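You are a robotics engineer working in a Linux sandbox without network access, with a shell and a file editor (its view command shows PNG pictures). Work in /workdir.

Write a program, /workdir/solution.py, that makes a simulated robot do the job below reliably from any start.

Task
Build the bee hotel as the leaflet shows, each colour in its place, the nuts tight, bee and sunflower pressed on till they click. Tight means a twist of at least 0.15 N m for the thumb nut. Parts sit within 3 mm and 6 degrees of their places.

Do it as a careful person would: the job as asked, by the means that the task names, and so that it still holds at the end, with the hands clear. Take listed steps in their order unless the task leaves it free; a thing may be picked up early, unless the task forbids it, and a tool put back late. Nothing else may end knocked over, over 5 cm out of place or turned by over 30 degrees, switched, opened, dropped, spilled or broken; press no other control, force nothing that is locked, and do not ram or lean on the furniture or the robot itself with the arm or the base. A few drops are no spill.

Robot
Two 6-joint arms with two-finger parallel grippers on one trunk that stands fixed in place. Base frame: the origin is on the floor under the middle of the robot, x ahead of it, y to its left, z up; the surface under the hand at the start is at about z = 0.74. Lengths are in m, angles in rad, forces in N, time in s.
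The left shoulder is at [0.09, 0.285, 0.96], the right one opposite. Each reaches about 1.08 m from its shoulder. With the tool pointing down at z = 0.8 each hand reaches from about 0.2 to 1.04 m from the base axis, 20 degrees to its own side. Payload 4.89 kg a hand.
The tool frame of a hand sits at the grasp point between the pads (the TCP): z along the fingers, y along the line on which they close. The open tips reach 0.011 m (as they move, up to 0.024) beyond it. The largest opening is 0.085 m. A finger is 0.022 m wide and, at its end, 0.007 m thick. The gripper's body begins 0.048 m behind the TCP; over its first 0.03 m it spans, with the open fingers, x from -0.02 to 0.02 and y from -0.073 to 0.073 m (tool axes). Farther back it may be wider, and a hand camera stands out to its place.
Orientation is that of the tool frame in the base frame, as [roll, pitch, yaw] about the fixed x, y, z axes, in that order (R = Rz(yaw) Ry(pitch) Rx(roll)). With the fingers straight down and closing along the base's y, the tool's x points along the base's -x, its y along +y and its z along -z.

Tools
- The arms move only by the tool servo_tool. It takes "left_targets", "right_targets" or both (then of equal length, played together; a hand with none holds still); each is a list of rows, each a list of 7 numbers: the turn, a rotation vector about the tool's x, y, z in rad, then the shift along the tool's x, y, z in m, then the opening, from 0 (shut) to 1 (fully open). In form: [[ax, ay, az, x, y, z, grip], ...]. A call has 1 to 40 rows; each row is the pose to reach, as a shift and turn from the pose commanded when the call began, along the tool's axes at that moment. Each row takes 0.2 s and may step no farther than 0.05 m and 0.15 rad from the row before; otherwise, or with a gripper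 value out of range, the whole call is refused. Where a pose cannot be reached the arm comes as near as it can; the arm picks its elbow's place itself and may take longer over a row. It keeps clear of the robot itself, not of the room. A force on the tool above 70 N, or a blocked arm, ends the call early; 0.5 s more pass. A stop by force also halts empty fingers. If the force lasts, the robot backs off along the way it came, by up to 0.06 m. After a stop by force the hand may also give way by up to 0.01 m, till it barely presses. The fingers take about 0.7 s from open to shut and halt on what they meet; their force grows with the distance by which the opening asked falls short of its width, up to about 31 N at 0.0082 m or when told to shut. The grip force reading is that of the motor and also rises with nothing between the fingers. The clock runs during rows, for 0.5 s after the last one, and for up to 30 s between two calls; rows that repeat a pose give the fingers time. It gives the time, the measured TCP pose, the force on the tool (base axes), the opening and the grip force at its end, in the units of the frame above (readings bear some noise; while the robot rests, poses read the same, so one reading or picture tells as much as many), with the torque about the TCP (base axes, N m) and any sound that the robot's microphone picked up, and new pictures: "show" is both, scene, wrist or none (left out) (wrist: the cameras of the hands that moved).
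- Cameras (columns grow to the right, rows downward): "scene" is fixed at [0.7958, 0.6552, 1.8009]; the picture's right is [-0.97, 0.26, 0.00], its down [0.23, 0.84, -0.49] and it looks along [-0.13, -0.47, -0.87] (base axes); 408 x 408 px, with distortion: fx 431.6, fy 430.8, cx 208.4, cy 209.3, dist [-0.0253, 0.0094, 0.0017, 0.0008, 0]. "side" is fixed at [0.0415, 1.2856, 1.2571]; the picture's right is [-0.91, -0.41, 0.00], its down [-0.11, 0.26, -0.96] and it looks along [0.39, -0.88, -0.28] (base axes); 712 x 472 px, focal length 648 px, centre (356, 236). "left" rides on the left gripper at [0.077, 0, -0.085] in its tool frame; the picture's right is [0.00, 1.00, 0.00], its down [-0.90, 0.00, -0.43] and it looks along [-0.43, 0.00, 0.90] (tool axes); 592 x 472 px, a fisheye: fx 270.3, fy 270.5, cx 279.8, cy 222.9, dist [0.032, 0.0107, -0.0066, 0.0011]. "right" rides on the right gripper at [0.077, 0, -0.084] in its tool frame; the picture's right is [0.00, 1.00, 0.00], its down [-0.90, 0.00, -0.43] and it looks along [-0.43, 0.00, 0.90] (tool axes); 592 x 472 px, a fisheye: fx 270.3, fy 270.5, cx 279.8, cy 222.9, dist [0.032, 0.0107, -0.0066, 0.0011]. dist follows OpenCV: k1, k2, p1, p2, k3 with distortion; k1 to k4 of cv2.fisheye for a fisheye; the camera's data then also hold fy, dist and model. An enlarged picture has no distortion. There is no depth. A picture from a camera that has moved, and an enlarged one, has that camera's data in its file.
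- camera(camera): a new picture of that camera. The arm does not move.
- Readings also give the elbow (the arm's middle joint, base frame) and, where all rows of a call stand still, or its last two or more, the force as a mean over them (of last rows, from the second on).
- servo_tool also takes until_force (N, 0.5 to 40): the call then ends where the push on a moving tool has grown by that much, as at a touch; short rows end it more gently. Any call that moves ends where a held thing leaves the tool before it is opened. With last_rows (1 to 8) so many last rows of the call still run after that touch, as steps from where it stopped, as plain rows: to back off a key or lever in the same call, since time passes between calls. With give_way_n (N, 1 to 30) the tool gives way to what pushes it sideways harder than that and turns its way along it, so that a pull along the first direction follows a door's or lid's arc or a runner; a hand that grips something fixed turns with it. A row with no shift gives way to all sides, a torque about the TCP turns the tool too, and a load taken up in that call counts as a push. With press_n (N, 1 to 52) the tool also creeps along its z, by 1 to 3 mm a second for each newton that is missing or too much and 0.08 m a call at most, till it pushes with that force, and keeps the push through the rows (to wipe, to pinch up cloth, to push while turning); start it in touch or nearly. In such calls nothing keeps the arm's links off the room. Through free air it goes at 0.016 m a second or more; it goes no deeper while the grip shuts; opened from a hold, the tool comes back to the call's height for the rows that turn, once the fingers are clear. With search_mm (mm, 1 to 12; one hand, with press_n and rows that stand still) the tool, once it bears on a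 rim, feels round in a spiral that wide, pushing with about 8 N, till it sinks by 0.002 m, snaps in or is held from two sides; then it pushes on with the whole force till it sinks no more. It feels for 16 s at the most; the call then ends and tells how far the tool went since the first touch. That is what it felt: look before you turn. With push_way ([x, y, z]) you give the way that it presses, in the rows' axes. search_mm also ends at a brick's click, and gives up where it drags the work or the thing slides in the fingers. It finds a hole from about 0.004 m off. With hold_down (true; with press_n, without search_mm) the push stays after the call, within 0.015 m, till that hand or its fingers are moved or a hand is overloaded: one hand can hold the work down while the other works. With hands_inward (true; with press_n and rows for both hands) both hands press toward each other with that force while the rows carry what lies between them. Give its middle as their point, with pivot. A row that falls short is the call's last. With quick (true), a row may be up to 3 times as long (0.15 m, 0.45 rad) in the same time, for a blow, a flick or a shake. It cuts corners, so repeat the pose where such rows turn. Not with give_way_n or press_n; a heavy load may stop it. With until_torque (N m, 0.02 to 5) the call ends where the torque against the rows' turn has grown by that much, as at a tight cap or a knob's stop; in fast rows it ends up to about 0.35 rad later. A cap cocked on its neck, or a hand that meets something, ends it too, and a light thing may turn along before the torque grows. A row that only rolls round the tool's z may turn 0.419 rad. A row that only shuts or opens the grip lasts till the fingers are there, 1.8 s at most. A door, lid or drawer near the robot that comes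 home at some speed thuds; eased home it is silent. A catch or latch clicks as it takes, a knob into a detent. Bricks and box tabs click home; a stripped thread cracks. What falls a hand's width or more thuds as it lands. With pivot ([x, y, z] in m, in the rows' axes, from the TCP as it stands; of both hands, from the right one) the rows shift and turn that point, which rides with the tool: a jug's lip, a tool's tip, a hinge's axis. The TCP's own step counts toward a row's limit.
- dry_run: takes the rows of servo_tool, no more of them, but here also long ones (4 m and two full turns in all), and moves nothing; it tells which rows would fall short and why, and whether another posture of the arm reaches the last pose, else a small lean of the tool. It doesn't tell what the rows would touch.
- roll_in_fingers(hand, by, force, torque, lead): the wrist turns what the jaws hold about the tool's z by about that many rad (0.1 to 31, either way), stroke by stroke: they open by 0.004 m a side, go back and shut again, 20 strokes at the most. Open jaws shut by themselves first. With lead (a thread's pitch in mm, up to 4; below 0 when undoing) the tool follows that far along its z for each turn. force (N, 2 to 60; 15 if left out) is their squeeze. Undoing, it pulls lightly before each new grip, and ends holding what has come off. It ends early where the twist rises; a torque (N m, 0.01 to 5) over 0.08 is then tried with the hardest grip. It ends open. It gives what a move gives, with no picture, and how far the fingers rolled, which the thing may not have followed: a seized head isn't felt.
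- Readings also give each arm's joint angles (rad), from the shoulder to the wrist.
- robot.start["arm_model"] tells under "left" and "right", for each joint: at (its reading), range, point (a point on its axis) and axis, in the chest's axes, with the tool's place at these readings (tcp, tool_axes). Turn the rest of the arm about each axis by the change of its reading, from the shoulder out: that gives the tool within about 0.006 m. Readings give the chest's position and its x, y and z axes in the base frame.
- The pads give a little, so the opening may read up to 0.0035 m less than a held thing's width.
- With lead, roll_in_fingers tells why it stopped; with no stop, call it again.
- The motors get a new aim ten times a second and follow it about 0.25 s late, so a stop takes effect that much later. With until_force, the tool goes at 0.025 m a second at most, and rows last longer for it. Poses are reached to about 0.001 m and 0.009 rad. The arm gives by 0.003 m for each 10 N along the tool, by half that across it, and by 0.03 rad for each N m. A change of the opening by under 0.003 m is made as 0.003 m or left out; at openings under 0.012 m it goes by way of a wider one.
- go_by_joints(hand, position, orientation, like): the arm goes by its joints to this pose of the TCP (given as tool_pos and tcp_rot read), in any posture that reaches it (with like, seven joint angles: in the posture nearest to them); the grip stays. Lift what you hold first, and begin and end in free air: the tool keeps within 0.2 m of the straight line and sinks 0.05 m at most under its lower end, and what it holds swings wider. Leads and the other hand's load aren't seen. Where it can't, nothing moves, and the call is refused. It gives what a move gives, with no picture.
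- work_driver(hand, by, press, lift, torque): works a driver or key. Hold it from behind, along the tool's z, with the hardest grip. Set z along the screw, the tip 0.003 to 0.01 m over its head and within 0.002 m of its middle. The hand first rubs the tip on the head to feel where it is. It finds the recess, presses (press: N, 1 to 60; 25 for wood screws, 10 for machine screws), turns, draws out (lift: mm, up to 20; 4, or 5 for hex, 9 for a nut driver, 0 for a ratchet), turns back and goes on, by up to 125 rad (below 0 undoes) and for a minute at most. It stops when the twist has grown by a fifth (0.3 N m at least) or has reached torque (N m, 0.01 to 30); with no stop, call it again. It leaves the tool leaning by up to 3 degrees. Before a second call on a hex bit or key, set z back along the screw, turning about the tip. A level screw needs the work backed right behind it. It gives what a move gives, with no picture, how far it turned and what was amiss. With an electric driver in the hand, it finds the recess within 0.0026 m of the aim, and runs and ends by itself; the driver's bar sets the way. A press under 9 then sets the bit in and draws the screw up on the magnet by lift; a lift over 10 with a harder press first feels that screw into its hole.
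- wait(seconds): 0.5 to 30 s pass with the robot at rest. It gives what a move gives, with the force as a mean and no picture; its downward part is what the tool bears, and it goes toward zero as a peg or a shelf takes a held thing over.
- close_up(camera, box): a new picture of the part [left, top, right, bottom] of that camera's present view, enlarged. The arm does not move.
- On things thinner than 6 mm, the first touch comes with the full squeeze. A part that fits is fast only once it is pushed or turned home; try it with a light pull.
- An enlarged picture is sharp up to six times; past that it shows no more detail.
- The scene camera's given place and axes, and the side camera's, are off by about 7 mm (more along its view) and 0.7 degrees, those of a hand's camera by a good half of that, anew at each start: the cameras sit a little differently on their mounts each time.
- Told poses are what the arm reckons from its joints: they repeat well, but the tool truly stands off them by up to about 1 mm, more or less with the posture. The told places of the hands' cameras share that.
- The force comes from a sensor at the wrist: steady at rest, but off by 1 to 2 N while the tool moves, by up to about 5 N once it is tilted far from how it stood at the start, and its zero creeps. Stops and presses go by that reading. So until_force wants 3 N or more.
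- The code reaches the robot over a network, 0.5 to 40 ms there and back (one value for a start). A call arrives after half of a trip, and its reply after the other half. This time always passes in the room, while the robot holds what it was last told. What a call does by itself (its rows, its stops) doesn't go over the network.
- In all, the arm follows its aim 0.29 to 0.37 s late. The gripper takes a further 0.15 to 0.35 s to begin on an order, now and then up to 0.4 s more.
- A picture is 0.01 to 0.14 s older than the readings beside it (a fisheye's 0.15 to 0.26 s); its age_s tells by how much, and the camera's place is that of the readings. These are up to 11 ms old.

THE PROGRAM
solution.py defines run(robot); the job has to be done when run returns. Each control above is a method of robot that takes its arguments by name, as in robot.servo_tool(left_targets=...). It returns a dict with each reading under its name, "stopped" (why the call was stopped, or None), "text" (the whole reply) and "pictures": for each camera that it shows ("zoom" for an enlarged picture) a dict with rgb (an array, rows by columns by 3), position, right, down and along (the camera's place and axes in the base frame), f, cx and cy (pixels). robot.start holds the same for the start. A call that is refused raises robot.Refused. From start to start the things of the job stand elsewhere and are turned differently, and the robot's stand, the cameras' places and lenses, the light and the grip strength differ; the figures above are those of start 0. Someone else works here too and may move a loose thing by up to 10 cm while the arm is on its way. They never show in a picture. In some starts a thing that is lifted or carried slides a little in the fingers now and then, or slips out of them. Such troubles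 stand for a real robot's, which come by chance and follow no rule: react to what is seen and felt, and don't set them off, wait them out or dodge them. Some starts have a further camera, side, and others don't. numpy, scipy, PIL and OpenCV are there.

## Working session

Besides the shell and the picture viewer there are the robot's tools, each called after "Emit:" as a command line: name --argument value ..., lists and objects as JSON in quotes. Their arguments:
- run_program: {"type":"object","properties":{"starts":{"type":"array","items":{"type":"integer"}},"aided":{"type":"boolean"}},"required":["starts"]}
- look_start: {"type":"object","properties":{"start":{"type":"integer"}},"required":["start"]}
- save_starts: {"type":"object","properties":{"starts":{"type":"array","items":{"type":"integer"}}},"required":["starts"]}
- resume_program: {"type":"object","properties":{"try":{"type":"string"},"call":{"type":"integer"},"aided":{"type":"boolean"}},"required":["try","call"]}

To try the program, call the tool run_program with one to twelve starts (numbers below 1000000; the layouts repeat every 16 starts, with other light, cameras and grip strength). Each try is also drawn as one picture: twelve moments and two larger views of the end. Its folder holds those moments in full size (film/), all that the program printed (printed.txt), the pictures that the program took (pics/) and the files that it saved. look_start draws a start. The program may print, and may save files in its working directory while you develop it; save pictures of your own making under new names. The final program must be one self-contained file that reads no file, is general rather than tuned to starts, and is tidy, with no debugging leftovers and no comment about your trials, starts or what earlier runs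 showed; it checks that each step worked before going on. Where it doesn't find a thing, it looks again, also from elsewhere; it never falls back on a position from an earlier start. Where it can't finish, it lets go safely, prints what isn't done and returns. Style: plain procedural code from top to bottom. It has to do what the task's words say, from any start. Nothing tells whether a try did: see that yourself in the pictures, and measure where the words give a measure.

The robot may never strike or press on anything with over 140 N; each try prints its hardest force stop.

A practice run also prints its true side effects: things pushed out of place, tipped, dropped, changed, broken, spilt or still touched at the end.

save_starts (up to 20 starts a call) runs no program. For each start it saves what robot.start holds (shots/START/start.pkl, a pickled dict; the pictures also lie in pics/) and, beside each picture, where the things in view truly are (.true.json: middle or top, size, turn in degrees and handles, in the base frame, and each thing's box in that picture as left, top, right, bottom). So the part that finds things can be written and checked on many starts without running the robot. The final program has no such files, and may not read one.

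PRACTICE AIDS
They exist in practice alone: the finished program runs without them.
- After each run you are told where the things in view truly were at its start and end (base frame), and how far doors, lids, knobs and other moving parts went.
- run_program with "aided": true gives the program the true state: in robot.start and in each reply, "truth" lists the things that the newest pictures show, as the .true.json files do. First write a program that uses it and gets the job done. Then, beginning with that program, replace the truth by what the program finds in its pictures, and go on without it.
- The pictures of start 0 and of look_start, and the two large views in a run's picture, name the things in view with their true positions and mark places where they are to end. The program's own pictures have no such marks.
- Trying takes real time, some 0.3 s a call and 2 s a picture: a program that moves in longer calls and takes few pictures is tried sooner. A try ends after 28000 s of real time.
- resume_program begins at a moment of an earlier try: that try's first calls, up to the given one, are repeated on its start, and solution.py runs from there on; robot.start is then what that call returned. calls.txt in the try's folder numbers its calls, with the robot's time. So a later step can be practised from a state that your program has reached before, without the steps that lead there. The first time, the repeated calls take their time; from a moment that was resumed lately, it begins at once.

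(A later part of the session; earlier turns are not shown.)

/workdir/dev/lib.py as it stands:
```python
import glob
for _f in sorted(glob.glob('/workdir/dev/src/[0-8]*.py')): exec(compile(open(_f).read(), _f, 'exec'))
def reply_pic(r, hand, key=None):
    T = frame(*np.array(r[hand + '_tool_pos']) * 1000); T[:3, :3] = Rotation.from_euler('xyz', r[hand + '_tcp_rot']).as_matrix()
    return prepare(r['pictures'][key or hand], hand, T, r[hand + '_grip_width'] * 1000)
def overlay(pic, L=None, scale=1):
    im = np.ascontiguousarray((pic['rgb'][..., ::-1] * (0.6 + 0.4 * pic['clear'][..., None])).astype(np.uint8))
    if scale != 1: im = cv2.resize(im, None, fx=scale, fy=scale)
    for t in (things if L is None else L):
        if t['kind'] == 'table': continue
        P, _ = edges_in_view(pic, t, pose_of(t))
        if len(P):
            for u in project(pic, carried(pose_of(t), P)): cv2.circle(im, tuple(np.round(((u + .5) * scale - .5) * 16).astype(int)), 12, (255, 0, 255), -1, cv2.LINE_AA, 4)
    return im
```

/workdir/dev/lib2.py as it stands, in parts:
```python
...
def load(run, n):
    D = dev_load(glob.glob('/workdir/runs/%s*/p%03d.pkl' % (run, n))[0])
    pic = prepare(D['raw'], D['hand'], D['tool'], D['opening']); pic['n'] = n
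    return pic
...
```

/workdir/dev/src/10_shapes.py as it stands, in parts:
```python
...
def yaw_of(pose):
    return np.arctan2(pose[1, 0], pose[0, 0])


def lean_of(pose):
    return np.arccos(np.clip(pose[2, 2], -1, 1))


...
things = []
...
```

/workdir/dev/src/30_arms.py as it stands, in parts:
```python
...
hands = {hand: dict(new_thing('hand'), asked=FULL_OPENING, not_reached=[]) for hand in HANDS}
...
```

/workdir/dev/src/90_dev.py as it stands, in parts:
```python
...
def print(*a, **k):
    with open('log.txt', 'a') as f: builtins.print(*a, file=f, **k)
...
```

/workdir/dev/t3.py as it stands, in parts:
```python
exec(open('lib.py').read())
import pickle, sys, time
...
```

```bash
cd /workdir/dev; cat src/30_arms.py src/40_plan.py
```

```text
# ---------------------------------------------------------------- the arms

FULL_OPENING = 85.0
LONGEST_STRETCH = 806.0      # from the shoulder to the end of the forearm
WIDEST_ROLL = 2.9
CARRY_HEIGHT = 108.0         # of whatever hangs lowest, above the table
CAMERA_PLACE = np.array([77.0, 0.0, -85.0])

link = dict(robot=None, surveys=0, heard='', plan=None)
hands = {hand: dict(new_thing('hand'), asked=FULL_OPENING, not_reached=[]) for hand in HANDS}


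class Trouble(Exception):
    """A step did not work; the message says how."""


class Missing(Trouble):
    """A thing is not where it was last seen."""


def take_readings(reply):
    for hand, state in hands.items():
        if hand + '_tool_pos' in reply:
            state['pose'] = frame(*np.array(reply[hand + '_tool_pos']) * 1000)
            state['pose'][:3, :3] = Rotation.from_euler('xyz', reply[hand + '_tcp_rot']).as_matrix()
            state['opening'] = reply[hand + '_grip_width'] * 1000
            state['force'] = np.array(reply[hand + '_ft_force'])


def call(control, **arguments):
    try:
        reply = getattr(link['robot'], control)(**arguments)
    except link['robot'].Refused as refusal:
        raise Trouble(f'{control} was refused: {refusal}')
    take_readings(reply)
    link['heard'] += ' '.join(line for line in reply['text'].splitlines() if line.startswith('heard'))
    return reply


def tool_of(hand):
    return hands[hand]['pose']


def other_hand(hand):
    return HANDS[1 - HANDS.index(hand)]


def pointing_down(yaw=0.0, tilt=0.0):
    """The tool's axes with the fingers down, then tilted about the line on which they close."""
    return frame(yaw=yaw) @ twist([0, np.pi - tilt, 0, 0, 0, 0])


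def posture(hand, tool):
    """The arm's pan and stretch, the wrist's roll, and the middles of the two wrist housings."""
    side = 1 if hand == 'left' else -1
    shoulder = hands[hand]['shoulder']
    wrist = tool[:3, 3] - 242 * tool[:3, 2] - shoulder
    pan = np.arctan2(wrist[1], wrist[0]) + side * np.arcsin(min(1.0, 134 / norm(wrist[:2])))
    across = np.array([-np.sin(pan), np.cos(pan), 0])
    ahead = np.cross(tool[:3, 2], across)
    ahead /= norm(ahead)
    housings = np.array([wrist - 100 * ahead, wrist - 100 * ahead + side * 134 * across])
    roll = np.arctan2(-tool[:3, 1] @ ahead, tool[:3, 1] @ np.cross(ahead, tool[:3, 2]))
    return pan, norm(housings[1]), roll, housings + shoulder


def reaches(hand, tool, spare=0.0):
    """Whether the arm takes this pose well within its ranges, clear of the trunk and of the other hand's resting place.

    The tool must not point far to the arm's side, since two axes of the wrist line up there."""
    pan, stretch, roll, housings = posture(hand, tool)
    sideways = tool[1, 2] * np.cos(pan) - tool[0, 2] * np.sin(pan)
    from_trunk = norm((housings[0] - hands[hand]['shoulder'])[::2])
    from_other = norm(tool[:2, 3] - 242 * tool[:2, 2] - rest_pose(other_hand(hand))[:2, 3])
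    return (190 < stretch < LONGEST_STRETCH - spare and abs(roll) < WIDEST_ROLL - spare / 40 and abs(pan) < 1.25
            and abs(sideways) < 0.73 - spare / 200 and from_trunk > 195 + 2 * spare and from_other > 130 + 2 * spare)


def between(hand, start, goal, step):
    """Poses on a straight way, turning the way round that keeps the wrist within its range."""
    ends = []
    for pose in (start, goal):
        axis = np.cross(-UP, pose[:3, 2])
        lean = axis / (norm(axis) + 1e-12) * np.arccos(np.clip(-pose[2, 2], -1, 1))
        yaw = yaw_of(twist([*-lean, 0, 0, 0]) @ pose @ inv(pointing_down()))
        pan, _, roll, _ = posture(hand, pose)
        ends.append(np.r_[lean, pose[:3, 3], pan + roll + wrapped(yaw - pan - roll)])
    change = ends[1] - ends[0]
    count = int(max(norm(change[3:6]) / step, (norm(change[:3]) + abs(change[6])) / 0.13)) + 1
    return [twist(e[:6]) @ pointing_down(e[6]) for e in np.linspace(ends[0], ends[1], count + 1)[1:]]


def play(hand, poses, **options):
    """Runs the tool through these poses, a row for each, in as many calls as that takes."""
    while True:
        rows = []
        for pose in poses[:40]:
            change = inv(tool_of(hand)) @ pose
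            turn = Rotation.from_matrix(change[:3, :3]).as_rotvec()
            if norm(turn) > 2.7:
                break
            rows.append([*map(float, turn), *map(float, change[:3, 3] / 1000), hands[hand]['asked'] / FULL_OPENING])
        reply = call('servo_tool', **{hand + '_targets': rows}, **options)
        poses = poses[len(rows):]
        if reply['stopped'] or not poses:
            return reply


def move(hand, goal, step=40.0, **options):
    return play(hand, between(hand, tool_of(hand), goal, step) + [goal] * 2, **options)


def set_opening(hand, opening):
    hands[hand]['asked'] = float(np.clip(opening, 0, FULL_OPENING))
    return play(hand, [tool_of(hand)] * 2)


# ---------------------------------------------------------------- keeping clear

def resting_things():
    return [thing for thing in things if all(thing['holder'] is not state for state in hands.values())]


def boxes_with_load(hand):
    """The hand's boxes, and one around what it holds."""
    boxes = gripper_boxes(max(hands[hand]['opening'], hands[hand]['asked']))
    for thing in load_of(hands[hand]):
        corners = carried(thing['pose'], np.vstack([one['corners'] for one in SHAPES[thing['kind']]['bodies']]))
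        boxes = np.vstack([boxes, np.c_[corners.min(0), corners.max(0)].ravel()])
    return boxes


def corners_of(tool, boxes):
    return carried(tool, np.vstack([boxes[:, [i, j, k]] for i in (0, 1) for j in (2, 3) for k in (4, 5)]))


def clearance(hand, tool, boxes, points):
    """The least gap, up to 40 mm, from the hand and wrist to these points, the table top and the walls."""
    local = carried(inv(tool), points)
    local = local[(norm(local[:, :2], axis=1) < 170) & (local[:, 2] < boxes[:, 5].max() + 40)]
    gaps = [norm(np.maximum(boxes[:, None, ::2] - local, local - boxes[:, None, 1::2]).clip(0), axis=2).min(initial=40)]
    gaps.append(corners_of(tool, boxes[6:15])[:, 2].min() - table_height[hand])
    housings = posture(hand, tool)[3]
    gaps.append(housings[:, 2].min() - table_height[hand] - 90)
    tall = points[points[:, 2] > housings[:, 2].min() - 110]
    gaps.append(norm(tall - housings[:, None], axis=2).min(initial=200) - 68)
    if first('table'):
        walls = first('table')['pose'][:2, 3] * [1, -1] + [400, 650]
        gaps.append((walls - corners_of(tool, boxes)[:, :2] * [1, -1]).min())
        gaps.append((walls - housings[:, :2] * [1, -1]).min() - 68)
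    return min(gaps)


def at_carry_height(hand, tool, boxes, height=CARRY_HEIGHT):
    return raised(tool, max(0.0, table_height[hand] + height - corners_of(tool, boxes)[:, 2].min()))


def way_to(hand, goal):
    """Poses that lead up, over the things on the table, and down to the goal."""
    start, boxes, points = tool_of(hand), boxes_with_load(hand), points_of(resting_things())
    best = -np.inf, None
    for height, pull in ((0, 0), (0, 60), (0, 140), (50, 0), (50, 140), (170, 0), (170, 220)):
        ends = [at_carry_height(hand, pose, boxes) for pose in (start, goal)]
        vias = [at_carry_height(hand, pose, boxes, CARRY_HEIGHT + height) for pose in ends]
        for via in vias:
            inward = hands[hand]['shoulder'][:2] - via[:2, 3]
            via[:2, 3] += inward / norm(inward) * min(pull, max(0.0, norm(inward) - 480))
        stops = [ends[0], *vias, ends[1]] if height or pull else ends
        across = [pose for a, b in zip(stops, stops[1:]) for pose in between(hand, a, b, 40)]
        if all(reaches(hand, pose, -5) for pose in across):
            gap = min(clearance(hand, pose, boxes, points) for pose in across)
            if gap > best[0]:
                best = gap, between(hand, start, ends[0], 30) + [ends[0]] + across + between(hand, ends[1], goal, 30)
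            if gap > 14:
                break
    if best[0] < 3:
        raise Trouble(f'the {hand} hand has no clear way')
    return best[1]


def travel(hand, goal, opening=None):
    """Takes a hand to a pose in free air, after the other one has made room."""
    if norm(tool_of(other_hand(hand))[:3, 3] - rest_pose(other_hand(hand))[:3, 3]) > 30:
        park(other_hand(hand))
    if opening is not None:
        hands[hand]['asked'] = opening
    near = raised(goal, 10)
    hands[hand]['not_reached'].append(goal)
    stopped = play(hand, way_to(hand, near) + between(hand, near, goal, 5.5) + [goal] * 2)['stopped']
    arrived = not stopped and norm(tool_of(hand)[:3, 3] - goal[:3, 3]) < 8
    if arrived or stopped and 'held thing' in stopped:
        hands[hand]['not_reached'].pop()
    if not arrived:
        raise Trouble(f'the {hand} hand was held up on its way: {stopped or "it fell short"}')


def rest_pose(hand):
    return frame(440, 450 if hand == 'left' else -450, 1050) @ pointing_down()


def park(hand):
    play(hand, way_to(hand, rest_pose(hand)))


# ---------------------------------------------------------------- planning a grasp

# width: between the pads.  top, tips: heights of the part and of the fingertips on it.  spare: extra opening.
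# seats: frames on the part whose y the fingers close along.  turns: that leave the part looking the same.
ALL_ROUND = np.radians(range(0, 360, 15))
ANY_SIDE = [frame(yaw=a) for a in ALL_ROUND]
BOTH_WAYS = [frame(), frame(yaw=np.pi)]
GRIPS = {
    'cane': dict(width=23.6, top=55.0, tips=39.0, spare=14, seats=ANY_SIDE, turns=ALL_ROUND),
    'slat': dict(width=10.0, top=66.0, tips=46.0, spare=11, seats=BOTH_WAYS, turns=[0]),
    'rim': dict(width=32.0, top=9.0, tips=1.8, spare=14, turns=[0],
                seats=[frame(*polar(62, a), 0, np.radians(a + b)) for a in range(0, 360, 60) for b in (90, -90)]),
    'nut': dict(width=25.8, top=14.0, tips=4.5, spare=12, seats=ANY_SIDE, turns=ALL_ROUND),
    'sunflower': dict(width=15.0, top=15.5, tips=5.5, spare=12, seats=ANY_SIDE, turns=np.radians(range(0, 360, 36))),
    'bee': dict(width=18.0, top=15.0, tips=2.0, spare=12, seats=BOTH_WAYS, turns=[0]),
    'board': dict(width=6.0, top=90.0, tips=62.0, spare=20, turns=[0],
                  seats=[frame(*stud) @ side for stud in STUDS for side in ANY_SIDE[::2]]),
}
TILTS = (0.0, 0.15, -0.15, 0.3, -0.3, 0.45, -0.45, 0.6, -0.6, 0.75, -0.75)
MOST_TILT = 0.85
HOVER = 55.0                 # the fingertips' height over a part while the camera looks at it
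LETTING_GO = 7.0             # how much wider than the part the fingers open to leave it


def grasp_at(kind, seat, tilt):
    """The tool's pose in the part's frame, with the lowest corner of a pad at the height meant for the tips."""
    grip = GRIPS[kind]
    pivot = grip['tips'] + 6 * np.cos(tilt) + 11 * abs(np.sin(tilt))
    return seat @ frame(4 * tilt, 0, pivot) @ pointing_down(0, tilt) @ frame(z=6 - fingertip_reach(grip['width']))


def depth_of(thing):
    """How far down a part's sides the fingers reach."""
    return GRIPS[thing['kind']]['top'] - GRIPS[thing['kind']]['tips']


def release_height(thing):
    """Green canes go between others, so the fingers stay above those and let them slide the last bit."""
    return 56.8 - GRIPS['cane']['tips'] if thing['colour'] == 'green' else 0.0


def cost_at(hand, tool, opening, points, rise):
    """How awkward a pose, and the way up from it, is: infinite where it is out of reach or too tight."""
    if not (reaches(hand, tool, 3) and reaches(hand, raised(tool, rise), 3)):
        return np.inf
    gap = clearance(hand, tool, gripper_boxes(opening), points)
    _, stretch, roll, _ = posture(hand, tool)
    if gap < 1.0:
        return np.inf
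    failures = sum(norm(pose[:2, 3] - tool[:2, 3]) < 45 and norm(pose[:3, :3] - tool[:3, :3]) < 0.5
                   for pose in hands[hand]['not_reached'])
    return 10 / gap + (roll / 3) ** 4 + (stretch / LONGEST_STRETCH) ** 30 + 5 * failures


def share_unseen(thing, tool):
    """The share of a part's top that other things hide from the camera just before the grasp."""
    points = points_of([thing])
    points = points[points[:, 2] > points[:, 2].max() - 8][::4]
    eye = carried(raised(tool, depth_of(thing) + 6), CAMERA_PLACE)
    unseen = np.zeros(len(points), bool)
    for other in resting_things():
        if other is not thing and norm(pose_of(other)[:2, 3] - eye[:2]) < 260:
            unseen |= hidden(points, eye, pose_of(other), SHAPES[other['kind']]['bodies'], 1.0)
    return unseen.mean()


def cheapest_plan(thing, targets, tilts):
    """The best hand and grasp to bring a part to one of the target poses, and the turn that it gets there."""
    kind, grip, start = thing['kind'], GRIPS[thing['kind']], pose_of(thing)
    points = points_of([other for other in resting_things() if other is not thing])
    middle = first('board')['pose'][:3, 3]
    best = dict(cost=np.inf)
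    for tilt in tilts:
        for hand in HANDS:
            known = {}
            for seat in grip['seats']:
                grasp = grasp_at(kind, seat, tilt)
                taking = 8 * abs(tilt)
                if taking < best['cost']:
                    taking += cost_at(hand, start @ grasp, grip['width'] + grip['spare'], points, CARRY_HEIGHT)
                if taking < best['cost']:
                    taking += 8 * share_unseen(thing, start @ grasp)
                for target in targets if taking < best['cost'] else ():
                    for turn in grip['turns']:
                        tool = target @ frame(yaw=turn) @ grasp
                        key = tuple(tool.round(3).ravel() + 0.0)
                        if key not in known:
                            offset = tool[:2, 3] - middle[:2]
                            known[key] = 0.3 * (1 - offset @ tool[:2, 0] / max(30, norm(offset))) + cost_at(
                                hand, raised(tool, release_height(thing)), grip['width'] + LETTING_GO, points,
                                table_height[hand] + CARRY_HEIGHT - target[2, 3])
                        if taking + known[key] < best['cost']:
                            best = dict(cost=taking + known[key], hand=hand, thing=thing, seat=seat,
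                                        grasp=grasp, width=grip['width'], turn=turn)
                            best['tilt'] = tilt  # dev
    return best


def free_spots(thing):
    """Poses on the table, within easy reach of both hands if possible, with room all round."""
    points = points_of([other for other in resting_things() if other is not thing])[::3, :2]
    table = first('table')['pose']
    size = norm(points_of([new_thing(thing['kind'])])[:, :2], axis=1).max()
    spots = []
    for x in np.arange(-400 + size + 50, 200, 25) + table[0, 3]:
        for y in np.arange(-400, 401, 25):
            room = norm(points - [x, y], axis=1).min() - size
            farthest = max(norm(state['shoulder'][:2] - [x, y]) for state in hands.values())
            if room > 25 and x > 380:
                spots.append((min(room, 80) - max(0.0, farthest - 820), x, y))
    return [frame(x, y, table[2, 3], yaw_of(pose_of(thing))) for _, x, y in sorted(spots, reverse=True)[:3]]


def plan_for(parts, place):
    """Chooses one of the like parts, and a plan that fits it or else first sets it down within better reach."""
    tilts = TILTS[:1] if parts[0]['kind'] == 'nut' else TILTS[:7]
    plans = []
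    for thing in sorted(parts, key=lambda part: pose_of(part)[0, 3]):
        plans.append(dict(cheapest_plan(thing, [first('board')['pose'] @ place], tilts), direct=True))
        if plans[-1]['cost'] < 6:
            return plans[-1]
    for thing in parts if min(plan['cost'] for plan in plans) > 12 else ():
        relay = cheapest_plan(thing, free_spots(thing), TILTS)
        plans.append(dict(relay, cost=relay['cost'] + 8 + 100 * thing['moves'], direct=False))
    best = min(plans, key=lambda plan: plan['cost'])
    if best['cost'] > 300:
        raise Trouble(f'no hand can bring a {name_of(parts[0])} to its place')
    return best
```

```bash
cd /workdir/dev; sed 's#/src/#/src_old4/#' lib.py > /tmp/lib_old.py; sed "s#open('lib.py')#open('/tmp/lib_old.py')#" t3.py > /tmp/t3_old.py; timeout 500 python3 /tmp/t3_old.py 1 10 11 12 13 | sed 's/bro.*rim/.../'; diff src_old4/10_shapes.py src/10_shapes.py; diff src_old4/40_plan.py src/40_plan.py;  diff src_old4/30_arms.py src/30_arms.py
```

```text
1 7s ...:R(3) nut:R(3) nut:L(2) nut:L+0.30(11)>R(2) sun:R(2) bee:FAIL
10 7s ...:R(3) nut:L(3) nut:R+0.15(10)>L(2) nut:L+0.45(13)>R(2) sun:R(3) bee:FAIL
11 6s ...:R(3) nut:L(2) nut:R(2) nut:L+0.30(11)>R(2) sun:R(2) bee:FAIL
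12 7s ...:R(3) nut:L(2) nut:R(2) nut:L(9)>R(2) sun:R(2) bee:FAIL
right [3.76578891e-15 6.15000000e+01] 0.0
draw board [-79.  14.]
[-78.78462024  13.89185421]

13 12s DRAW ...:R(3) nut:R(3) nut:L(9)>R(2) nut:L+0.30(11)>R(3) sun:R(2) bee:FAIL
147,149c147,149
<         bodies=[body(oval(12.9, corners=16), 4.6, 13.4), body(oval(6, corners=8), 0, 4.6)],
<         walls=[(oval(12.9), 4.6, 13.4)],
<         lines=[at_height(oval(3.3), 14)],
---
>         bodies=[body(oval(12.9, corners=16), 4.6, 13.4), body(oval(8, corners=16), 0, 4.6)],
>         walls=[(oval(12.9), 4.6, 13.4), (oval(8, corners=16), 0, 4.6)],
>         lines=[at_height(oval(3.3), z) for z in (0, 14)],
153c153,154
<         bodies=[body(oval(13.9, corners=10, turn=np.pi / 10), 0.8, 4.0), body(oval(7.5, corners=16), 4.1, 12.9)],
---
>         bodies=[body(oval(13.9, corners=10, turn=np.pi / 10), 0.8, 4.0), body(oval(7.5, corners=16), 4.1, 12.9),
>                 body(oval(6.5, corners=8), 13, 15.3, oval(4.5, corners=8))],
155c156
<         lines=[],
---
>         lines=[at_height(oval(6.3), 0.4)],
159c160
<         bodies=[body(oval(16, 8.4, corners=16), 0, 10.5)],
---
>         bodies=[body(oval(16, 8.4, corners=16), 0, 10.5), body(oval(14, 7, corners=8), 10.5, 14.3, oval(8, 4, corners=8))],
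161c162
<         lines=[at_height(wing, 14.9) for wing in WINGS],
---
>         lines=[at_height(wing, 14.9) for wing in WINGS] + [at_height(oval(2.3, corners=12), 0)],
29c29
<     return seat @ frame(z=pivot) @ pointing_down(0, tilt) @ frame(z=6 - fingertip_reach(grip['width']))
---
>     return seat @ frame(4 * tilt, 0, pivot) @ pointing_down(0, tilt) @ frame(z=6 - fingertip_reach(grip['width']))
50c50,52
<     return 10 / gap + (roll / 3) ** 4 + (stretch / LONGEST_STRETCH) ** 30
---
>     failures = sum(norm(pose[:2, 3] - tool[:2, 3]) < 45 and norm(pose[:3, :3] - tool[:3, :3]) < 0.5
>                    for pose in hands[hand]['not_reached'])
>     return 10 / gap + (roll / 3) ** 4 + (stretch / LONGEST_STRETCH) ** 30 + 5 * failures
10c10
< hands = {hand: dict(new_thing('hand'), asked=FULL_OPENING) for hand in HANDS}
---
> hands = {hand: dict(new_thing('hand'), asked=FULL_OPENING, not_reached=[]) for hand in HANDS}
68,69c68,76
<     pan, stretch, roll, _ = posture(hand, tool)
<     return 190 < stretch < LONGEST_STRETCH - spare and abs(roll) < WIDEST_ROLL - spare / 40 and abs(pan) < 1.25
---
>     """Whether the arm takes this pose well within its ranges, clear of the trunk and of the other hand's resting place.
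> 
>     The tool must not point far to the arm's side, since two axes of the wrist line up there."""
>     pan, stretch, roll, housings = posture(hand, tool)
>     sideways = tool[1, 2] * np.cos(pan) - tool[0, 2] * np.sin(pan)
>     from_trunk = norm((housings[0] - hands[hand]['shoulder'])[::2])
>     from_other = norm(tool[:2, 3] - 242 * tool[:2, 2] - rest_pose(other_hand(hand))[:2, 3])
>     return (190 < stretch < LONGEST_STRETCH - spare and abs(roll) < WIDEST_ROLL - spare / 40 and abs(pan) < 1.25
>             and abs(sideways) < 0.73 - spare / 200 and from_trunk > 195 + 2 * spare and from_other > 130 + 2 * spare)
136a144
>     gaps.append(housings[:, 2].min() - table_height[hand] - 90)
180,182c188,194
<     reply = play(hand, way_to(hand, near) + between(hand, near, goal, 5.5) + [goal] * 2)
<     if reply['stopped'] or norm(tool_of(hand)[:3, 3] - goal[:3, 3]) > 8:
<         raise Trouble(f'the {hand} hand was held up on its way: {reply["stopped"]}')
---
>     hands[hand]['not_reached'].append(goal)
>     stopped = play(hand, way_to(hand, near) + between(hand, near, goal, 5.5) + [goal] * 2)['stopped']
>     arrived = not stopped and norm(tool_of(hand)[:3, 3] - goal[:3, 3]) < 8
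>     if arrived or stopped and 'held thing' in stopped:
>         hands[hand]['not_reached'].pop()
>     if not arrived:
>         raise Trouble(f'the {hand} hand was held up on its way: {stopped or "it fell short"}')
```

```bash
cd /workdir/dev; cat > /tmp/d1.py <<'E'
exec(open('lib.py').read())
import pickle
hands['left']['shoulder']=np.array([60,420,960.]); hands['right']['shoulder']=np.array([60,-420,960.])
for s in (0,1,10,11,12,13):
    things[:]=pickle.load(open('layout%d.pkl'%s,'rb'))
    for t in things:
        if t['kind'] in ('bee','table','board'): print(s,t['kind'],t['pose'][:3,3].round(1), round(yaw_of(t['pose']),2), lean_of(t['pose']), [k for k in t if k not in('pose',)] if s==0 else '')
    print(table_height)
E
python3 /tmp/d1.py; cat src/45_leaflet.py
```

```text
0 board [483.8 -15.3 740.1] 1.73 0.0 ['kind', 'colour', 'holder', 'done']
0 bee [ 668. -368.  740.] -0.7 0.0 ['kind', 'colour', 'holder', 'done']
0 table [700. -50. 740.] 0.0 0.0 ['kind', 'colour', 'holder', 'done']
{'left': 740.0, 'right': 740.0}
1 board [716.6 -75.8 739.2] -1.89 1.4901161193847656e-08 
1 bee [1176. -472.  740.] -1.05 0.0 
1 table [ 790. -100.  740.] 0.0 0.0 
{'left': 740.0, 'right': 740.0}
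10 board [744.6 -44.7 737.7] -1.57 0.0 
10 bee [1140. -324.  740.] 1.05 0.0 
10 table [750. -50. 740.] 0.0 0.0 
{'left': 740.0, 'right': 740.0}
11 board [ 745.3 -157.9  740.5] 1.3 1.4901161193847656e-08 
11 bee [1220. -800.  740.] 1.05 0.0 
11 table [ 850. -160.  740.] 0.0 0.0 
{'left': 740.0, 'right': 740.0}
12 board [737.4 -99.9 738. ] -0.26 0.0 
12 bee [ 382. -730.  740.] 1.05 0.0 
12 table [ 740. -100.  740.] 0.0 0.0 
{'left': 740.0, 'right': 740.0}
13 board [865.5 -84.8 738.9] 1.53 0.0 
13 bee [ 508. -680.  740.] 0.0 0.0 
13 table [790. -40. 740.] 0.0 0.0 
{'left': 740.0, 'right': 740.0}
# ---------------------------------------------------------------- what the leaflet shows

CANE_FLOOR, GROOVE_FLOOR = 16.0, 6.0
RIM_SEAT = GROOVE_FLOOR + 66
RIM_TOP = RIM_SEAT + 9

# In the leaflet's order: the kind and colour of each part, and its place in the board's frame.
STEPS = (
    [('cane', 'brown', frame(0, 0, CANE_FLOOR))]
    + [('cane', colour, frame(*polar(29, first_angle + a), CANE_FLOOR))
       for colour, first_angle in (('beige', 0), ('green', 60)) for a in (0, 120, 240)]
    + [('slat', colour, frame(*polar(65.5, first_angle + a), GROOVE_FLOOR, np.radians(first_angle + a + 90)))
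       for colour, first_angle in (('yellow', 0), ('white', 60)) for a in (0, 120, 240)]
    + [('rim', None, frame(0, 0, RIM_SEAT))]
    + [('nut', None, frame(*stud, RIM_TOP)) for stud in STUDS]
    + [('sunflower', None, frame(*PEGS[1], RIM_TOP)), ('bee', None, frame(*PEGS[0], RIM_TOP))])
```

```bash
cd /workdir; cat dev/src/90_dev.py; cat dev/lib2.py; for d in runs/0{16,19,20,21,22,23,24,25}*; do echo $d $(ls $d/state*.pkl 2>/dev/null | head -2 | xargs -n1 basename 2>/dev/null); done; df -h /workdir | tail -1; du -sh runs
```

```text
# ---- practice hooks
import pickle, os, time, copy, builtins
def print(*a, **k):
    with open('log.txt', 'a') as f: builtins.print(*a, file=f, **k)
DEV = dict(n=0, calls=0, raw=[])
_call = call
def call(control, **arguments):
    reply = _call(control, **arguments)
    DEV['calls'] += 1; DEV['reply'] = reply
    for line in reply['text'].split('\n'):
        if 'sound' in line.lower() or 'hear' in line.lower(): print('    [call %d] %s' % (DEV['calls'], line))
    if reply.get('stopped'): print('    [call %d] stopped: %s' % (DEV['calls'], reply['stopped'].replace('the force on the tool changed by as much as was asked; the commanded pose now lies on the row\'s line, as far along as the tool got', 'touch').replace('the torque grew by the amount asked; the commanded pose is now the measured one', 'twist at')))
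    return reply
_prepare = prepare
def prepare(raw, hand, tool, opening, load=()):
    pic = _prepare(raw, hand, tool, opening, load)
    DEV['n'] += 1; pic['n'] = DEV['n']
    light = {h: {k: v for k, v in s.items() if k != 'lens'} for h, s in hands.items()}
    L = [dict(t, plan=t.get('plan') and dict(t['plan'], thing=None), holder=None, held_by=next((h for h in HANDS if t['holder'] is hands[h]), None), holder_at=next((i for i, o in enumerate(things) if o is t['holder']), None)) for t in things]
    pickle.dump(dict(raw=raw, hand=hand, tool=tool, opening=opening, things=L, hands=light, camera_error=camera_error, table_height=table_height, table_tint=table_tint, call=DEV['calls']), open('p%03d.pkl' % DEV['n'], 'wb'))
    return pic
def dev_show(pic, name):
    im = np.ascontiguousarray(pic['rgb'][..., ::-1].astype(np.uint8))
    for t in things:
        if t['kind'] in ('table', 'leaflet') or t['done']: continue
        if norm(pose_of(t)[:2, 3] - pic['tool'][:2, 3]) > 170: continue
        P, _ = edges_in_view(pic, t, pose_of(t))
        if len(P):
            for u in project(pic, carried(pose_of(t), P)):
                if abs(u).max() < 2000: cv2.circle(im, tuple(int(v) for v in np.round(u * 16)), 14, (255, 0, 255), -1, cv2.LINE_AA, 4)
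    cv2.putText(im, '%d %s' % (pic['n'], name), (4, 20), 0, .7, (0, 0, 255), 2)
    cv2.imwrite('v%03d.jpg' % pic['n'], im)
    print('      (v%03d call %d)' % (pic['n'], DEV['calls']))
def dev_save():
    L = [dict(t, plan=t.get('plan') and dict(t['plan'], thing=None), holder=None, held_by=next((h for h in HANDS if t['holder'] is hands[h]), None), holder_at=next((i for i, o in enumerate(things) if o is t['holder']), None)) for t in things]
    pickle.dump(dict(things=L, hands={h: {k: v for k, v in s.items()} for h, s in hands.items()}, camera_error=camera_error, table_height=table_height, table_tint=table_tint), open('state%04d.pkl' % DEV['calls'], 'wb'))
    print('  [state at call %d]' % DEV['calls'])
def dev_load(path):
    D = pickle.load(open(path, 'rb'))
    things[:] = D['things']
    for h in HANDS: hands[h].update(D['hands'][h])
    for t in things:
        t['holder'] = hands[t['held_by']] if t['held_by'] else things[t['holder_at']] if t['holder_at'] is not None else None
    for t in things:
        t.setdefault('moves', 0); t.setdefault('tries', 0); t.setdefault('fallen', False)
        if t.get('plan'): t['plan'].setdefault('width', GRIPS[t['kind']]['width'])
        if t.get('plan'): t['plan']['thing'] = t
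    camera_error.update(D['camera_error']); table_height.update(D['table_height']); table_tint.update(D['table_tint'])
    return D
np.set_printoptions(suppress=True, linewidth=200)
def dev_examined(pics, thing, spot, pose, share, hits):
    pickle.dump(dict(ns=[p['n'] for p in pics], spot=spot, at=next(i for i, t in enumerate(things) if t is thing)), open('ex%03d.pkl' % pics[-1]['n'], 'wb')) if pics else None
    if pose is None: return print('  examine: nothing')
    thing['pose'] = pose
    print('  examine', name_of(thing), 'share %.2f hits %d' % (share, hits), 'middle', (middle_of(thing) - [0, 0, table_height['left']]).round(1), 'lean %.2f' % lean_of(pose), 'up in part', pose[2, :3].round(2), '(x%03d call %d)' % (pics[-1]['n'], DEV['calls']))
    ims = []
    for pic in pics:
        im = np.ascontiguousarray(pic['rgb'][..., ::-1].astype(np.uint8))
        for u in project(pic, carried(pose, next(edges_in_view(pic, thing, pose)))):
            if abs(u).max() < 2000: cv2.circle(im, tuple(int(v) for v in np.round(u * 16)), 18, (255, 0, 255), -1, cv2.LINE_AA, 4)
        ims.append(cv2.resize(im, (400, 400), interpolation=cv2.INTER_AREA))
    cv2.imwrite('x%03d.jpg' % pics[-1]['n'], np.hstack(ims))
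    thing['pose'] = np.eye(4)
import glob
for _f in sorted(glob.glob('/workdir/dev/src/[0-9]*.py')): exec(compile(open(_f).read(), _f, 'exec'))
prepare = _prepare
def load(run, n):
    D = dev_load(glob.glob('/workdir/runs/%s*/p%03d.pkl' % (run, n))[0])
    pic = prepare(D['raw'], D['hand'], D['tool'], D['opening']); pic['n'] = n
    return pic
def change_in(axes, a, b):
    c = inv(axes) @ b @ inv(a) @ axes
    return np.r_[Rotation.from_matrix(c[:3, :3]).as_rotvec().round(3), c[:3, 3].round(2)]
runs/016_start1 state0053.pkl state0068.pkl
runs/016_start13 state0051.pkl state0103.pkl
runs/019_start18 state0053.pkl state0068.pkl
runs/019_start19 state0053.pkl state0069.pkl
runs/019_start20 state0052.pkl state0067.pkl
runs/019_start21 state0052.pkl state0067.pkl
runs/019_start22 state0053.pkl state0068.pkl
runs/019_start23 state0052.pkl state0068.pkl
runs/020_start24 state0053.pkl state0068.pkl
runs/020_start25 state0053.pkl state0069.pkl
runs/020_start26 state0053.pkl state0068.pkl
runs/020_start27
runs/020_start28 state0053.pkl state0068.pkl
runs/020_start29
runs/020_start30
runs/020_start31
runs/020_start32 state0053.pkl state0062.pkl
runs/020_start33
runs/020_start34 state0053.pkl state0068.pkl
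runs/020_start35
runs/021_start24 state0053.pkl state0621.pkl
runs/021_start26 state0053.pkl state0652.pkl
runs/021_start32 state0053.pkl state0657.pkl
runs/021_start36 state0052.pkl state0638.pkl
runs/021_start37 state0052.pkl state0630.pkl
runs/021_start38 state0053.pkl state0635.pkl
runs/022_start11 state0000.pkl state0052.pkl
runs/022_start14 state0000.pkl state0052.pkl
runs/022_start15 state0000.pkl state0053.pkl
runs/022_start9 state0000.pkl state0053.pkl
runs/023_start2 state0000.pkl state0053.pkl
runs/023_start5 state0000.pkl state0052.pkl
runs/024_start41 state0053.pkl state0069.pkl
runs/024_start43 state0053.pkl state0069.pkl
runs/024_start45 state0051.pkl state0103.pkl
runs/024_start46 state0052.pkl state0067.pkl
runs/024_start47 state0053.pkl state0069.pkl
runs/024_start49 state0053.pkl state0068.pkl
runs/024_start51 state0053.pkl state0069.pkl
runs/024_start53 state0052.pkl state0067.pkl
runs/025_start0 state0000.pkl state0053.pkl
runs/025_start2 state0000.pkl state0053.pkl
runs/025_start5 state0000.pkl state0052.pkl
runs/025_start7 state0000.pkl state0052.pkl
/dev/vda        252G   23G   59G  28% /
21G	runs
```

```bash
cd /workdir/dev; cat src/50_look.py src/60_handle.py
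```

```text
# ---------------------------------------------------------------- looking

def wide_picture(hand, reply):
    return prepare(reply['pictures'][hand], hand, tool_of(hand), hands[hand]['opening'], load_of(hands[hand]))


def zoom(hand, points):
    """An enlarged picture of these points."""
    lens = hands[hand]['lens']
    pixels = project(dict(lens, told=tool_of(hand) @ inv(lens['tool']) @ lens['told']), points)
    size = np.array(lens['rgb'].shape[1::-1])
    side = np.clip(np.ptp(pixels, axis=0).max() + 12, 96, 400)
    corner = np.clip((pixels.min(0) + pixels.max(0) - side) / 2, 0, size - side - 1)
    reply = call('close_up', camera=hand, box=[int(v) for v in (*corner, *(corner + side))])
    return prepare(reply['pictures']['zoom'], hand, tool_of(hand), hands[hand]['opening'])


def surroundings(thing, margin):
    points = points_of([thing])[::5]
    return np.vstack([points + [x, y, 0] for x in (-margin, margin) for y in (-margin, margin)])


def survey_pictures():
    """Pictures of the whole table, taken from somewhat different places each time."""
    link['surveys'] += 1
    shift = polar(35 * (link['surveys'] > 1), 130 * link['surveys'])
    pics = []
    for hand, ys in (('left', (370, 90)), ('right', (-170, -450))):
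        stops = [(x, y) for y, xs in zip(ys, ((480, 650, 810), (810, 650, 480))) for x in xs]
        for x, y in stops if hand == 'right' else stops[::-1]:
            goal = frame(x + shift[0], y + shift[1], 1065) @ pointing_down(0, 0.25 if x > 800 else 0)
            while not reaches(hand, goal, 5):
                goal = frame(x=-10) @ goal
            travel(hand, goal, None if load_of(hands[hand]) else FULL_OPENING)
            pics.append(wide_picture(hand, call('camera', camera=hand)))
    return pics


# For a search of the table: the size of a cell, the turns to try in degrees, and the least score.
SEARCHES = {
    'table': (10, [0], 0.4), 'leaflet': (5, range(-12, 13, 2), 0.4), 'board': (4, range(0, 360, 6), 0.22),
    'rack': (3, range(-180, 0, 5), 0.3), 'rim': (2, range(0, 60, 6), 0.45), 'slat': (2, range(0, 180, 6), 0.5),
    'cane': (2, [0], 0.33), 'sunflower': (2, [0], 0.45), 'nut': (2, [0], 0.42), 'bee': (2, range(0, 360, 20), 0.25)}

# What lies on the table, the largest first: kind, colour and how many.
KIT = (('rim', None, 1), ('rack', 'yellow', 1), ('rack', 'white', 1), ('slat', 'yellow', 3), ('slat', 'white', 3),
       ('cane', 'green', 3), ('cane', 'brown', 1), ('cane', 'beige', 3), ('sunflower', None, 1), ('nut', None, 3),
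       ('bee', None, 1))


def table_area():
    x, y = first('table')['pose'][:2, 3]
    return x - 370, x + 340, y - 620, y + 620


def find(pics, thing, area, turns=None, avoid=()):
    """Searches the area for a thing, and tells whether it is there; turns count from its known one."""
    cell, all_turns, least = SEARCHES[thing['kind']]
    yaws = np.radians(all_turns) if turns is None else yaw_of(thing['pose']) + np.radians(turns)
    score, pose = match(pics, thing, area, cell, yaws, avoid=avoid)
    print('  find', name_of(thing), round(score, 2), pose[:2, 3].round(), np.degrees(yaw_of(pose)).round())  # dev
    if score > least:
        thing['pose'] = pose
    return score > least


def find_furniture(pics):
    for kind in ('table', 'leaflet', 'board'):
        thing = first(kind) or new_thing(kind)
        if not find(pics, thing, (550, 1000, -350, 200) if kind == 'table' else table_area()):
            raise Trouble(f'the {kind} was not found')
        things[:] = others_than(thing) + [thing]


def check_places(pics):
    """Follows the board and the racks, and forgets the parts that are no longer where they were."""
    for thing in list(things):
        if thing['kind'] in ('board', 'rack'):
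            find(pics, thing, around(thing['pose'], 130), range(-45, 46, 3))
        elif thing['tries'] > 1 or thing['kind'] in GRIPS and thing['holder'] is None and (
                thing['fallen'] or not find(pics, thing, around(thing['pose'], 6), [0])):
            forget(thing)


def find_parts(pics, untouched=False):
    """Searches the table for the things that are missing; once the work has begun, they may lie any way up."""
    check_places(pics)
    for kind, colour, count in KIT:
        for _ in range(count - len(all_like(kind, colour))):
            thing = new_thing(kind, colour)
            new = [thing] + [new_thing('slat', colour, slot, thing) for slot in RACK_SLOTS if kind == 'rack']
            standing = [other for other in things if other['holder'] is None]
            things.extend(new)
            if not (find(pics, thing, table_area(), avoid=standing) if untouched or kind == 'rack'
                    else any(examine(thing, spot) for spot in stray_spots(pics, thing))):
                del things[-len(new):]


def spread_views(hand, point, count):
    """Poses from which a hand's camera sees the point, turned and leaning as differently as the arm allows."""
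    points, boxes = points_of(resting_things()), gripper_boxes(FULL_OPENING)
    leans = [(0, 0)] + [polar(lean, bearing) for lean in (0.3, 0.55) for bearing in range(0, 360, 45)]
    poses = [twist([*lean, 0, *point]) @ pointing_down(yaw) @ frame(-25, 0, -185)
             for lean in leans for yaw in np.radians(range(0, 360, 45))]
    poses = [pose for pose in poses if reaches(hand, pose, 12) and clearance(hand, pose, boxes, points) > 30]
    traits = np.array([np.r_[2.5 * pose[:2, 2], pose[:2, 0]] for pose in poses])
    chosen = [0] if poses else []
    while 0 < len(chosen) < min(count, len(poses)):
        chosen.append(norm(traits[:, None] - traits[chosen], axis=2).min(1).argmax())
    return sorted((poses[k] for k in chosen), key=lambda pose: posture(hand, pose)[2])


def calibrate(hand):
    """Finds how a hand's camera sits on its mount, from views of the board."""
    board, seen = first('board'), []
    for view in spread_views(hand, board['pose'][:3, 3] + 30 * UP, 6):
        travel(hand, view, FULL_OPENING)
        pic = zoom(hand, surroundings(board, 6))
        yaws = yaw_of(board['pose']) + np.radians(range(-6, 7, 2))
        pose = match([pic], board, around(board['pose'], 25), 1.5, yaws)[1]
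        pose, share, hits = measure([pic], board, pose, [.03, .03, .05, 8, 8, 15], (5, 4, 3, 2, 1, 0.6))
        print('  view share %.2f hits %d' % (share, hits))  # dev
        if share > 0.55 and hits > 200:
            seen.append(observe(pic, board, pose, 0.6))
    if len(seen) < 3:
        raise Trouble(f'the {hand} camera did not see the board well')

    def all_misses(change):
        return np.concatenate([misses(one, board['pose'] @ twist(change[:6]), one['pic']['told'] @ twist(change[6:]))
                               for one in seen])

    change = np.zeros(12)
    for noise in (8, 3, 1):
        change = solve(all_misses, change, [.001, .001, .1, 20, 20, 1, .01, .01, .01, 4, 4, 8], noise)
    print('calibrated', hand, len(seen), change[6:9].round(4), change[9:].round(2), change[:6].round(3), np.median(abs(all_misses(change))).round(3))  # dev
    if np.median(abs(all_misses(change))) > 0.5:
        raise Trouble('the views of the board do not agree')
    camera_error[hand] = twist(change[6:])
    board['pose'] = board['pose'] @ twist(change[:6])
    table_height[hand] = board['pose'][2, 3]


# The turns, in degrees from the known one, that are tried when a part is looked at closely.
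CLOSE_TURNS = {'cane': [0], 'nut': [0], 'slat': range(-6, 7, 2), 'board': range(-6, 7, 2),
               'sunflower': range(-18, 18, 4), 'bee': range(0, 360, 8),
               'rim': [a + b for a in range(0, 360, 60) for b in range(-6, 7, 3)]}


def locate(hand, thing, radius):
    """Measures a resting part that should lie within the radius of its known place."""
    pic = zoom(hand, surroundings(thing, radius))
    known = pose_of(thing)
    base = known[2, 3] - table_height[hand]
    base = RACK_SLOTS[0][2, 3] if thing['holder'] else base if base > 4 else 0.0
    turns = np.radians(CLOSE_TURNS[thing['kind']])
    turning = len(turns) > 1
    score, pose = match([pic], thing, around(known, radius), 1.0, yaw_of(known) + turns, base)
    guesses = [pose, frame(*known[:2, 3], pose[2, 3], yaw_of(pose))] + [pose @ frame(yaw=np.pi)] * (thing['kind'] == 'bee')
    spans = [0, 0, 0.06 * turning, 12 if thing['kind'] == 'slat' else 3, 3, 0]
    fits = [measure([pic], thing, search(pic, thing, guess, spans), [0, 0, 0.1 * turning, 2, 2, 0.15]) for guess in guesses]
    pose, share, hits = max(fits, key=lambda one: one[1])
    print('  shares', np.round([one[1] for one in fits], 2), end='')  # dev
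    print('  locate', name_of(thing), 'score %.2f share %.2f hits %d' % (score, share, hits), (pose - known)[:3, 3].round(2), np.degrees(wrapped(yaw_of(pose) - yaw_of(known))).round(1))  # dev
    if share < (0.5 if score > 0.4 else 0.85) or hits < 15:
        dev_show(pic, 'locate failed')  # dev
        raise Missing(f'the {name_of(thing)} is not where it was')
    set_pose(thing, pose)
    dev_show(pic, 'locate')  # dev


def measure_stand(hand, stand):
    """Measures where a rack, or the board with all that is fitted to it, stands now."""
    pic = zoom(hand, surroundings(stand, 3))
    pose = search(pic, stand, stand['pose'], [0, 0, 0.15, 12, 12, 0])
    pose, share, hits = measure([pic], stand, pose, [.002, .002, .03, 3, 3, 0.7], (1.5, 1.0, 1.0))
    print('  %s share %%.2f hits %%d' % stand['kind'].replace('board', 'hotel') % (share, hits), (pose - stand['pose'])[:3, 3].round(2), np.degrees(wrapped(yaw_of(pose) - yaw_of(stand['pose']))).round(2), pose[:2, 2].round(4))  # dev
    if share < 0.66 or hits < 40:
        dev_show(pic, 'hotel failed')  # dev
        raise Missing(f'the {name_of(stand)} is not where it was')
    stand['pose'] = frame(*pose[:3, 3], yaw_of(pose))
    dev_show(pic, 'hotel')  # dev


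def measure_in_hand(hand, thing):
    """Measures how a part sits between the pads, where it may have slid or turned."""
    pic = zoom(hand, surroundings(thing, 4))
    axes = tool_of(hand) @ frame(z=fingertip_reach(hands[hand]['opening']) - 6)
    thing['pose'][1, 3] = inv(thing['plan']['grasp'])[1, 3] + (inv(tool_of(hand)) @ pic['told'])[1, 3]
    sag = 0.02 if thing['kind'] == 'rim' else 0.004
    for spans in ([0, 0.15, 0, 6, 1.5, 6], [0, 0.5, 0, 14, 0.8, 14]):
        pose = search(pic, thing, pose_of(thing), spans, axes)
        pose, share, hits = measure([pic], thing, pose, [sag, .03, .006, 1, .5, 1], axes=axes)
        change = inv(axes) @ pose @ inv(pose_of(thing)) @ axes  # dev
        print('  in hand share %.2f hits %d' % (share, hits), change[:3, 3].round(2), Rotation.from_matrix(change[:3, :3]).as_rotvec().round(4))  # dev
        if share > 0.7 and hits > 15:
            set_pose(thing, pose)
            dev_show(pic, 'inhand')  # dev
            return True
    dev_show(pic, 'inhand failed')  # dev
    return False


def height_over_place(hand, thing):
    """Measures how far a part on the board stands above its place; gives None where it is not seen."""
    pic = zoom(hand, surroundings(thing, 8))
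    known = pose_of(thing)
    fits = [measure([pic], thing, search(pic, thing, known, [0, 0, 0, 1.5, 1.5, rise]), [.01, .01, .01, .7, .7, 2])
            for rise in (3, 25)]
    pose, share, hits = max(fits, key=lambda one: one[1])
    print('  fitted share %.2f hits %d' % (share, hits), (inv(known) @ pose)[:3, 3].round(2), np.round([one[1] for one in fits], 2))  # dev
    dev_show(pic, 'fitted')  # dev
    return pose[2, 3] - known[2, 3] if share > 0.6 and hits > 15 else None


# ---------------------------------------------------------------- handling a part

def grips(hand, thing):
    return abs(hands[hand]['opening'] - thing['plan']['width'] + 0.4) < 3


def shut_on(plan):
    """Goes the last bit to the grasp, feeling its way, and shuts the fingers."""
    hand, thing = plan['hand'], plan['thing']
    if move(hand, pose_of(thing) @ plan['grasp'], 4.0, until_force=6)['stopped']:
        raise Missing(f'the fingers met something beside the {name_of(thing)}')
    set_opening(hand, 0)
    print('  shut %.1f' % hands[hand]['opening'], DEV['reply'][hand + '_grip_force'], hands[hand]['force'], (tool_of(hand) - pose_of(thing) @ plan['grasp'])[:3, 3].round(2))  # dev
    if abs(hands[hand]['opening'] - plan['width'] + 0.4) > 3:
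        raise Missing(f'the fingers missed the {name_of(thing)}')


def grasp(plan):
    """Looks at a thing from above and again from close by, and shuts the fingers on it."""
    hand, thing = plan['hand'], plan['thing']
    grip, known = GRIPS[thing['kind']], pose_of(thing)
    depth = depth_of(thing)
    thing['tries'] += 1
    print('pick', name_of(thing), hand, plan['tilt'], round(plan['cost'], 1), plan.get('direct'), known[:2, 3].round())  # dev
    travel(hand, raised(known @ plan['grasp'], depth + HOVER), grip['width'] + grip['spare'])
    for height, radius in ((HOVER, 12), (6, 4)):
        if height < HOVER:
            move(hand, raised(pose_of(thing) @ plan['grasp'], depth + height), 5.0)
        locate(hand, thing, radius)
        if abs(wrapped(yaw_of(pose_of(thing)) - yaw_of(known))) > 0.2:
            return False
    shut_on(plan)
    return True


def note_held(plan):
    held = inv(tool_of(plan['hand'])) @ pose_of(plan['thing'])
    held[1, 3] = inv(plan['grasp'])[1, 3]
    plan['thing'].update(holder=hands[plan['hand']], pose=held, plan=plan, tries=0)


def lift(plan):
    """Takes up the part that the fingers have shut on."""
    hand, thing = plan['hand'], plan['thing']
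    note_held(plan)
    if move(hand, raised(tool_of(hand), 20), 5.0)['stopped'] or not grips(hand, thing):
        raise Trouble(f'the {name_of(thing)} did not come up')


def tool_for(thing, pose):
    return pose @ inv(thing['pose'])


def lower(hand, thing, target, mouth, end):
    """Lowers a held part toward the target until it touches, slowly at the mouth and at the end.

    Heights count from the target; it returns the height that the part got to."""
    for stages in ([(mouth + 4, 4.0)], [(max(mouth - 3, end), 1.2), (min(mouth - 3, end + 4), 4.0), (end, 1.2)]):
        height = pose_of(thing)[2, 3] - target[2, 3]
        poses = between(hand, tool_of(hand), tool_for(thing, raised(target, height - 1.2)), 4.0)
        for goal, step in stages:
            if end <= goal < height - 2:
                poses += between(hand, poses[-1], tool_for(thing, raised(target, goal)), step + 0.4)
                height = goal
        reply = play(hand, poses, until_force=5)
        print('  lowered', bool(reply['stopped']), (pose_of(thing) - target)[:3, 3].round(2), hands[hand]['force'])  # dev
        if reply['stopped']:
            break
    if not grips(hand, thing):
        raise Trouble(f'the {name_of(thing)} slipped out')
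    return pose_of(thing)[2, 3] - target[2, 3]


def let_go(hand, thing):
    """Opens the fingers a little and draws them up until they are clear of the part."""
    set_opening(hand, hands[hand]['opening'] + LETTING_GO)
    move(hand, raised(tool_of(hand), depth_of(thing) + 18), 5.0)


def tilt_of(tool):
    return np.pi - lean_of(tool)


def attitude_of(thing):
    """The pose, on level ground, in which a held part is let go: upright, if the hand can tilt that far.

    If it cannot, a tall part is laid down, and a squat one is left to tip the rest of the way."""
    tool, turn = inv(thing['pose']), np.zeros(3)
    if tilt_of(tool) > MOST_TILT + 0.05 and thing['kind'] in ('cane', 'slat'):
        turn = Rotation.align_vectors([-UP], [tool[:3, 2]])[0].as_rotvec()
    elif tilt_of(tool) > MOST_TILT + 0.05:
        turn = tool[:3, 1] * np.copysign(tilt_of(tool) - MOST_TILT + 0.03, -tool[2, 0])
    attitude = twist([*turn, 0, 0, 0])
    points = np.vstack([points_of([new_thing(thing['kind'], pose=attitude)]),
                        corners_of(attitude @ tool, gripper_boxes(thing['plan']['width'])[:2]) - UP])
    return frame(*-carried(attitude, extent_of(thing)[0])[:2], -points[:, 2].min()) @ attitude


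def set_down(hand, thing):
    """Puts a held part on a free spot of the table."""
    points, attitude = points_of(resting_things()), attitude_of(thing)
    width = thing['plan']['width'] + LETTING_GO
    spots = [frame(*spot[:2, 3], table_height[hand], turn) @ attitude for spot in free_spots(thing) for turn in ALL_ROUND]
    costs = [cost_at(hand, tool_for(thing, spot), width, points, CARRY_HEIGHT) for spot in spots]
    if min(costs, default=np.inf) == np.inf:
        raise Trouble(f'there is no free spot for the {name_of(thing)}')
    spot = spots[np.argmin(costs)]
    print('set down', name_of(thing), spot[:3, 3].round())  # dev
    travel(hand, tool_for(thing, raised(spot, 70)))
    measure_in_hand(hand, thing)
    if lower(hand, thing, spot, 0, -3) > 7:
        raise Missing('something lies on the spot that was free')
    thing.update(holder=None, pose=spot, moves=thing['moves'] + 1)
    let_go(hand, thing)


def within_reach(board_pose):
    """Whether a hand that points straight down gets over every place on the board."""
    return all(any(posture(hand, frame(*(board_pose @ place)[:2, 3], board_pose[2, 3] + 180) @ pointing_down())[1]
                   < LONGEST_STRETCH - 6 for hand in HANDS) for _, _, place in STEPS)


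def draw_board_nearer():
    """Slides the board by a stud, as little as will bring all its places within reach."""
    board = first('board')
    points = points_of([thing for thing in resting_things() if thing is not board and thing['holder'] is not board])
    shifts = (frame(*polar(length, bearing)) for length in range(10, 150, 5) for bearing in range(120, 241, 10))
    for shift in shifts:
        target = shift @ board['pose']
        if within_reach(frame(x=10) @ target) and cKDTree(points).query(points_of([dict(board, pose=target)]))[0].min() > 15:
            plan = cheapest_plan(board, [target], TILTS)
            if plan['cost'] < np.inf:
                break
    else:
        raise Trouble('the board cannot be brought within reach')
    if grasp(plan):
        print('draw board', shift[:2, 3].round())  # dev
        move(plan['hand'], shift @ tool_of(plan['hand']), 3.0, until_force=15)
        board['pose'] = tool_of(plan['hand']) @ inv(plan['grasp'])
        let_go(plan['hand'], board)
        find_parts(survey_pictures())
```

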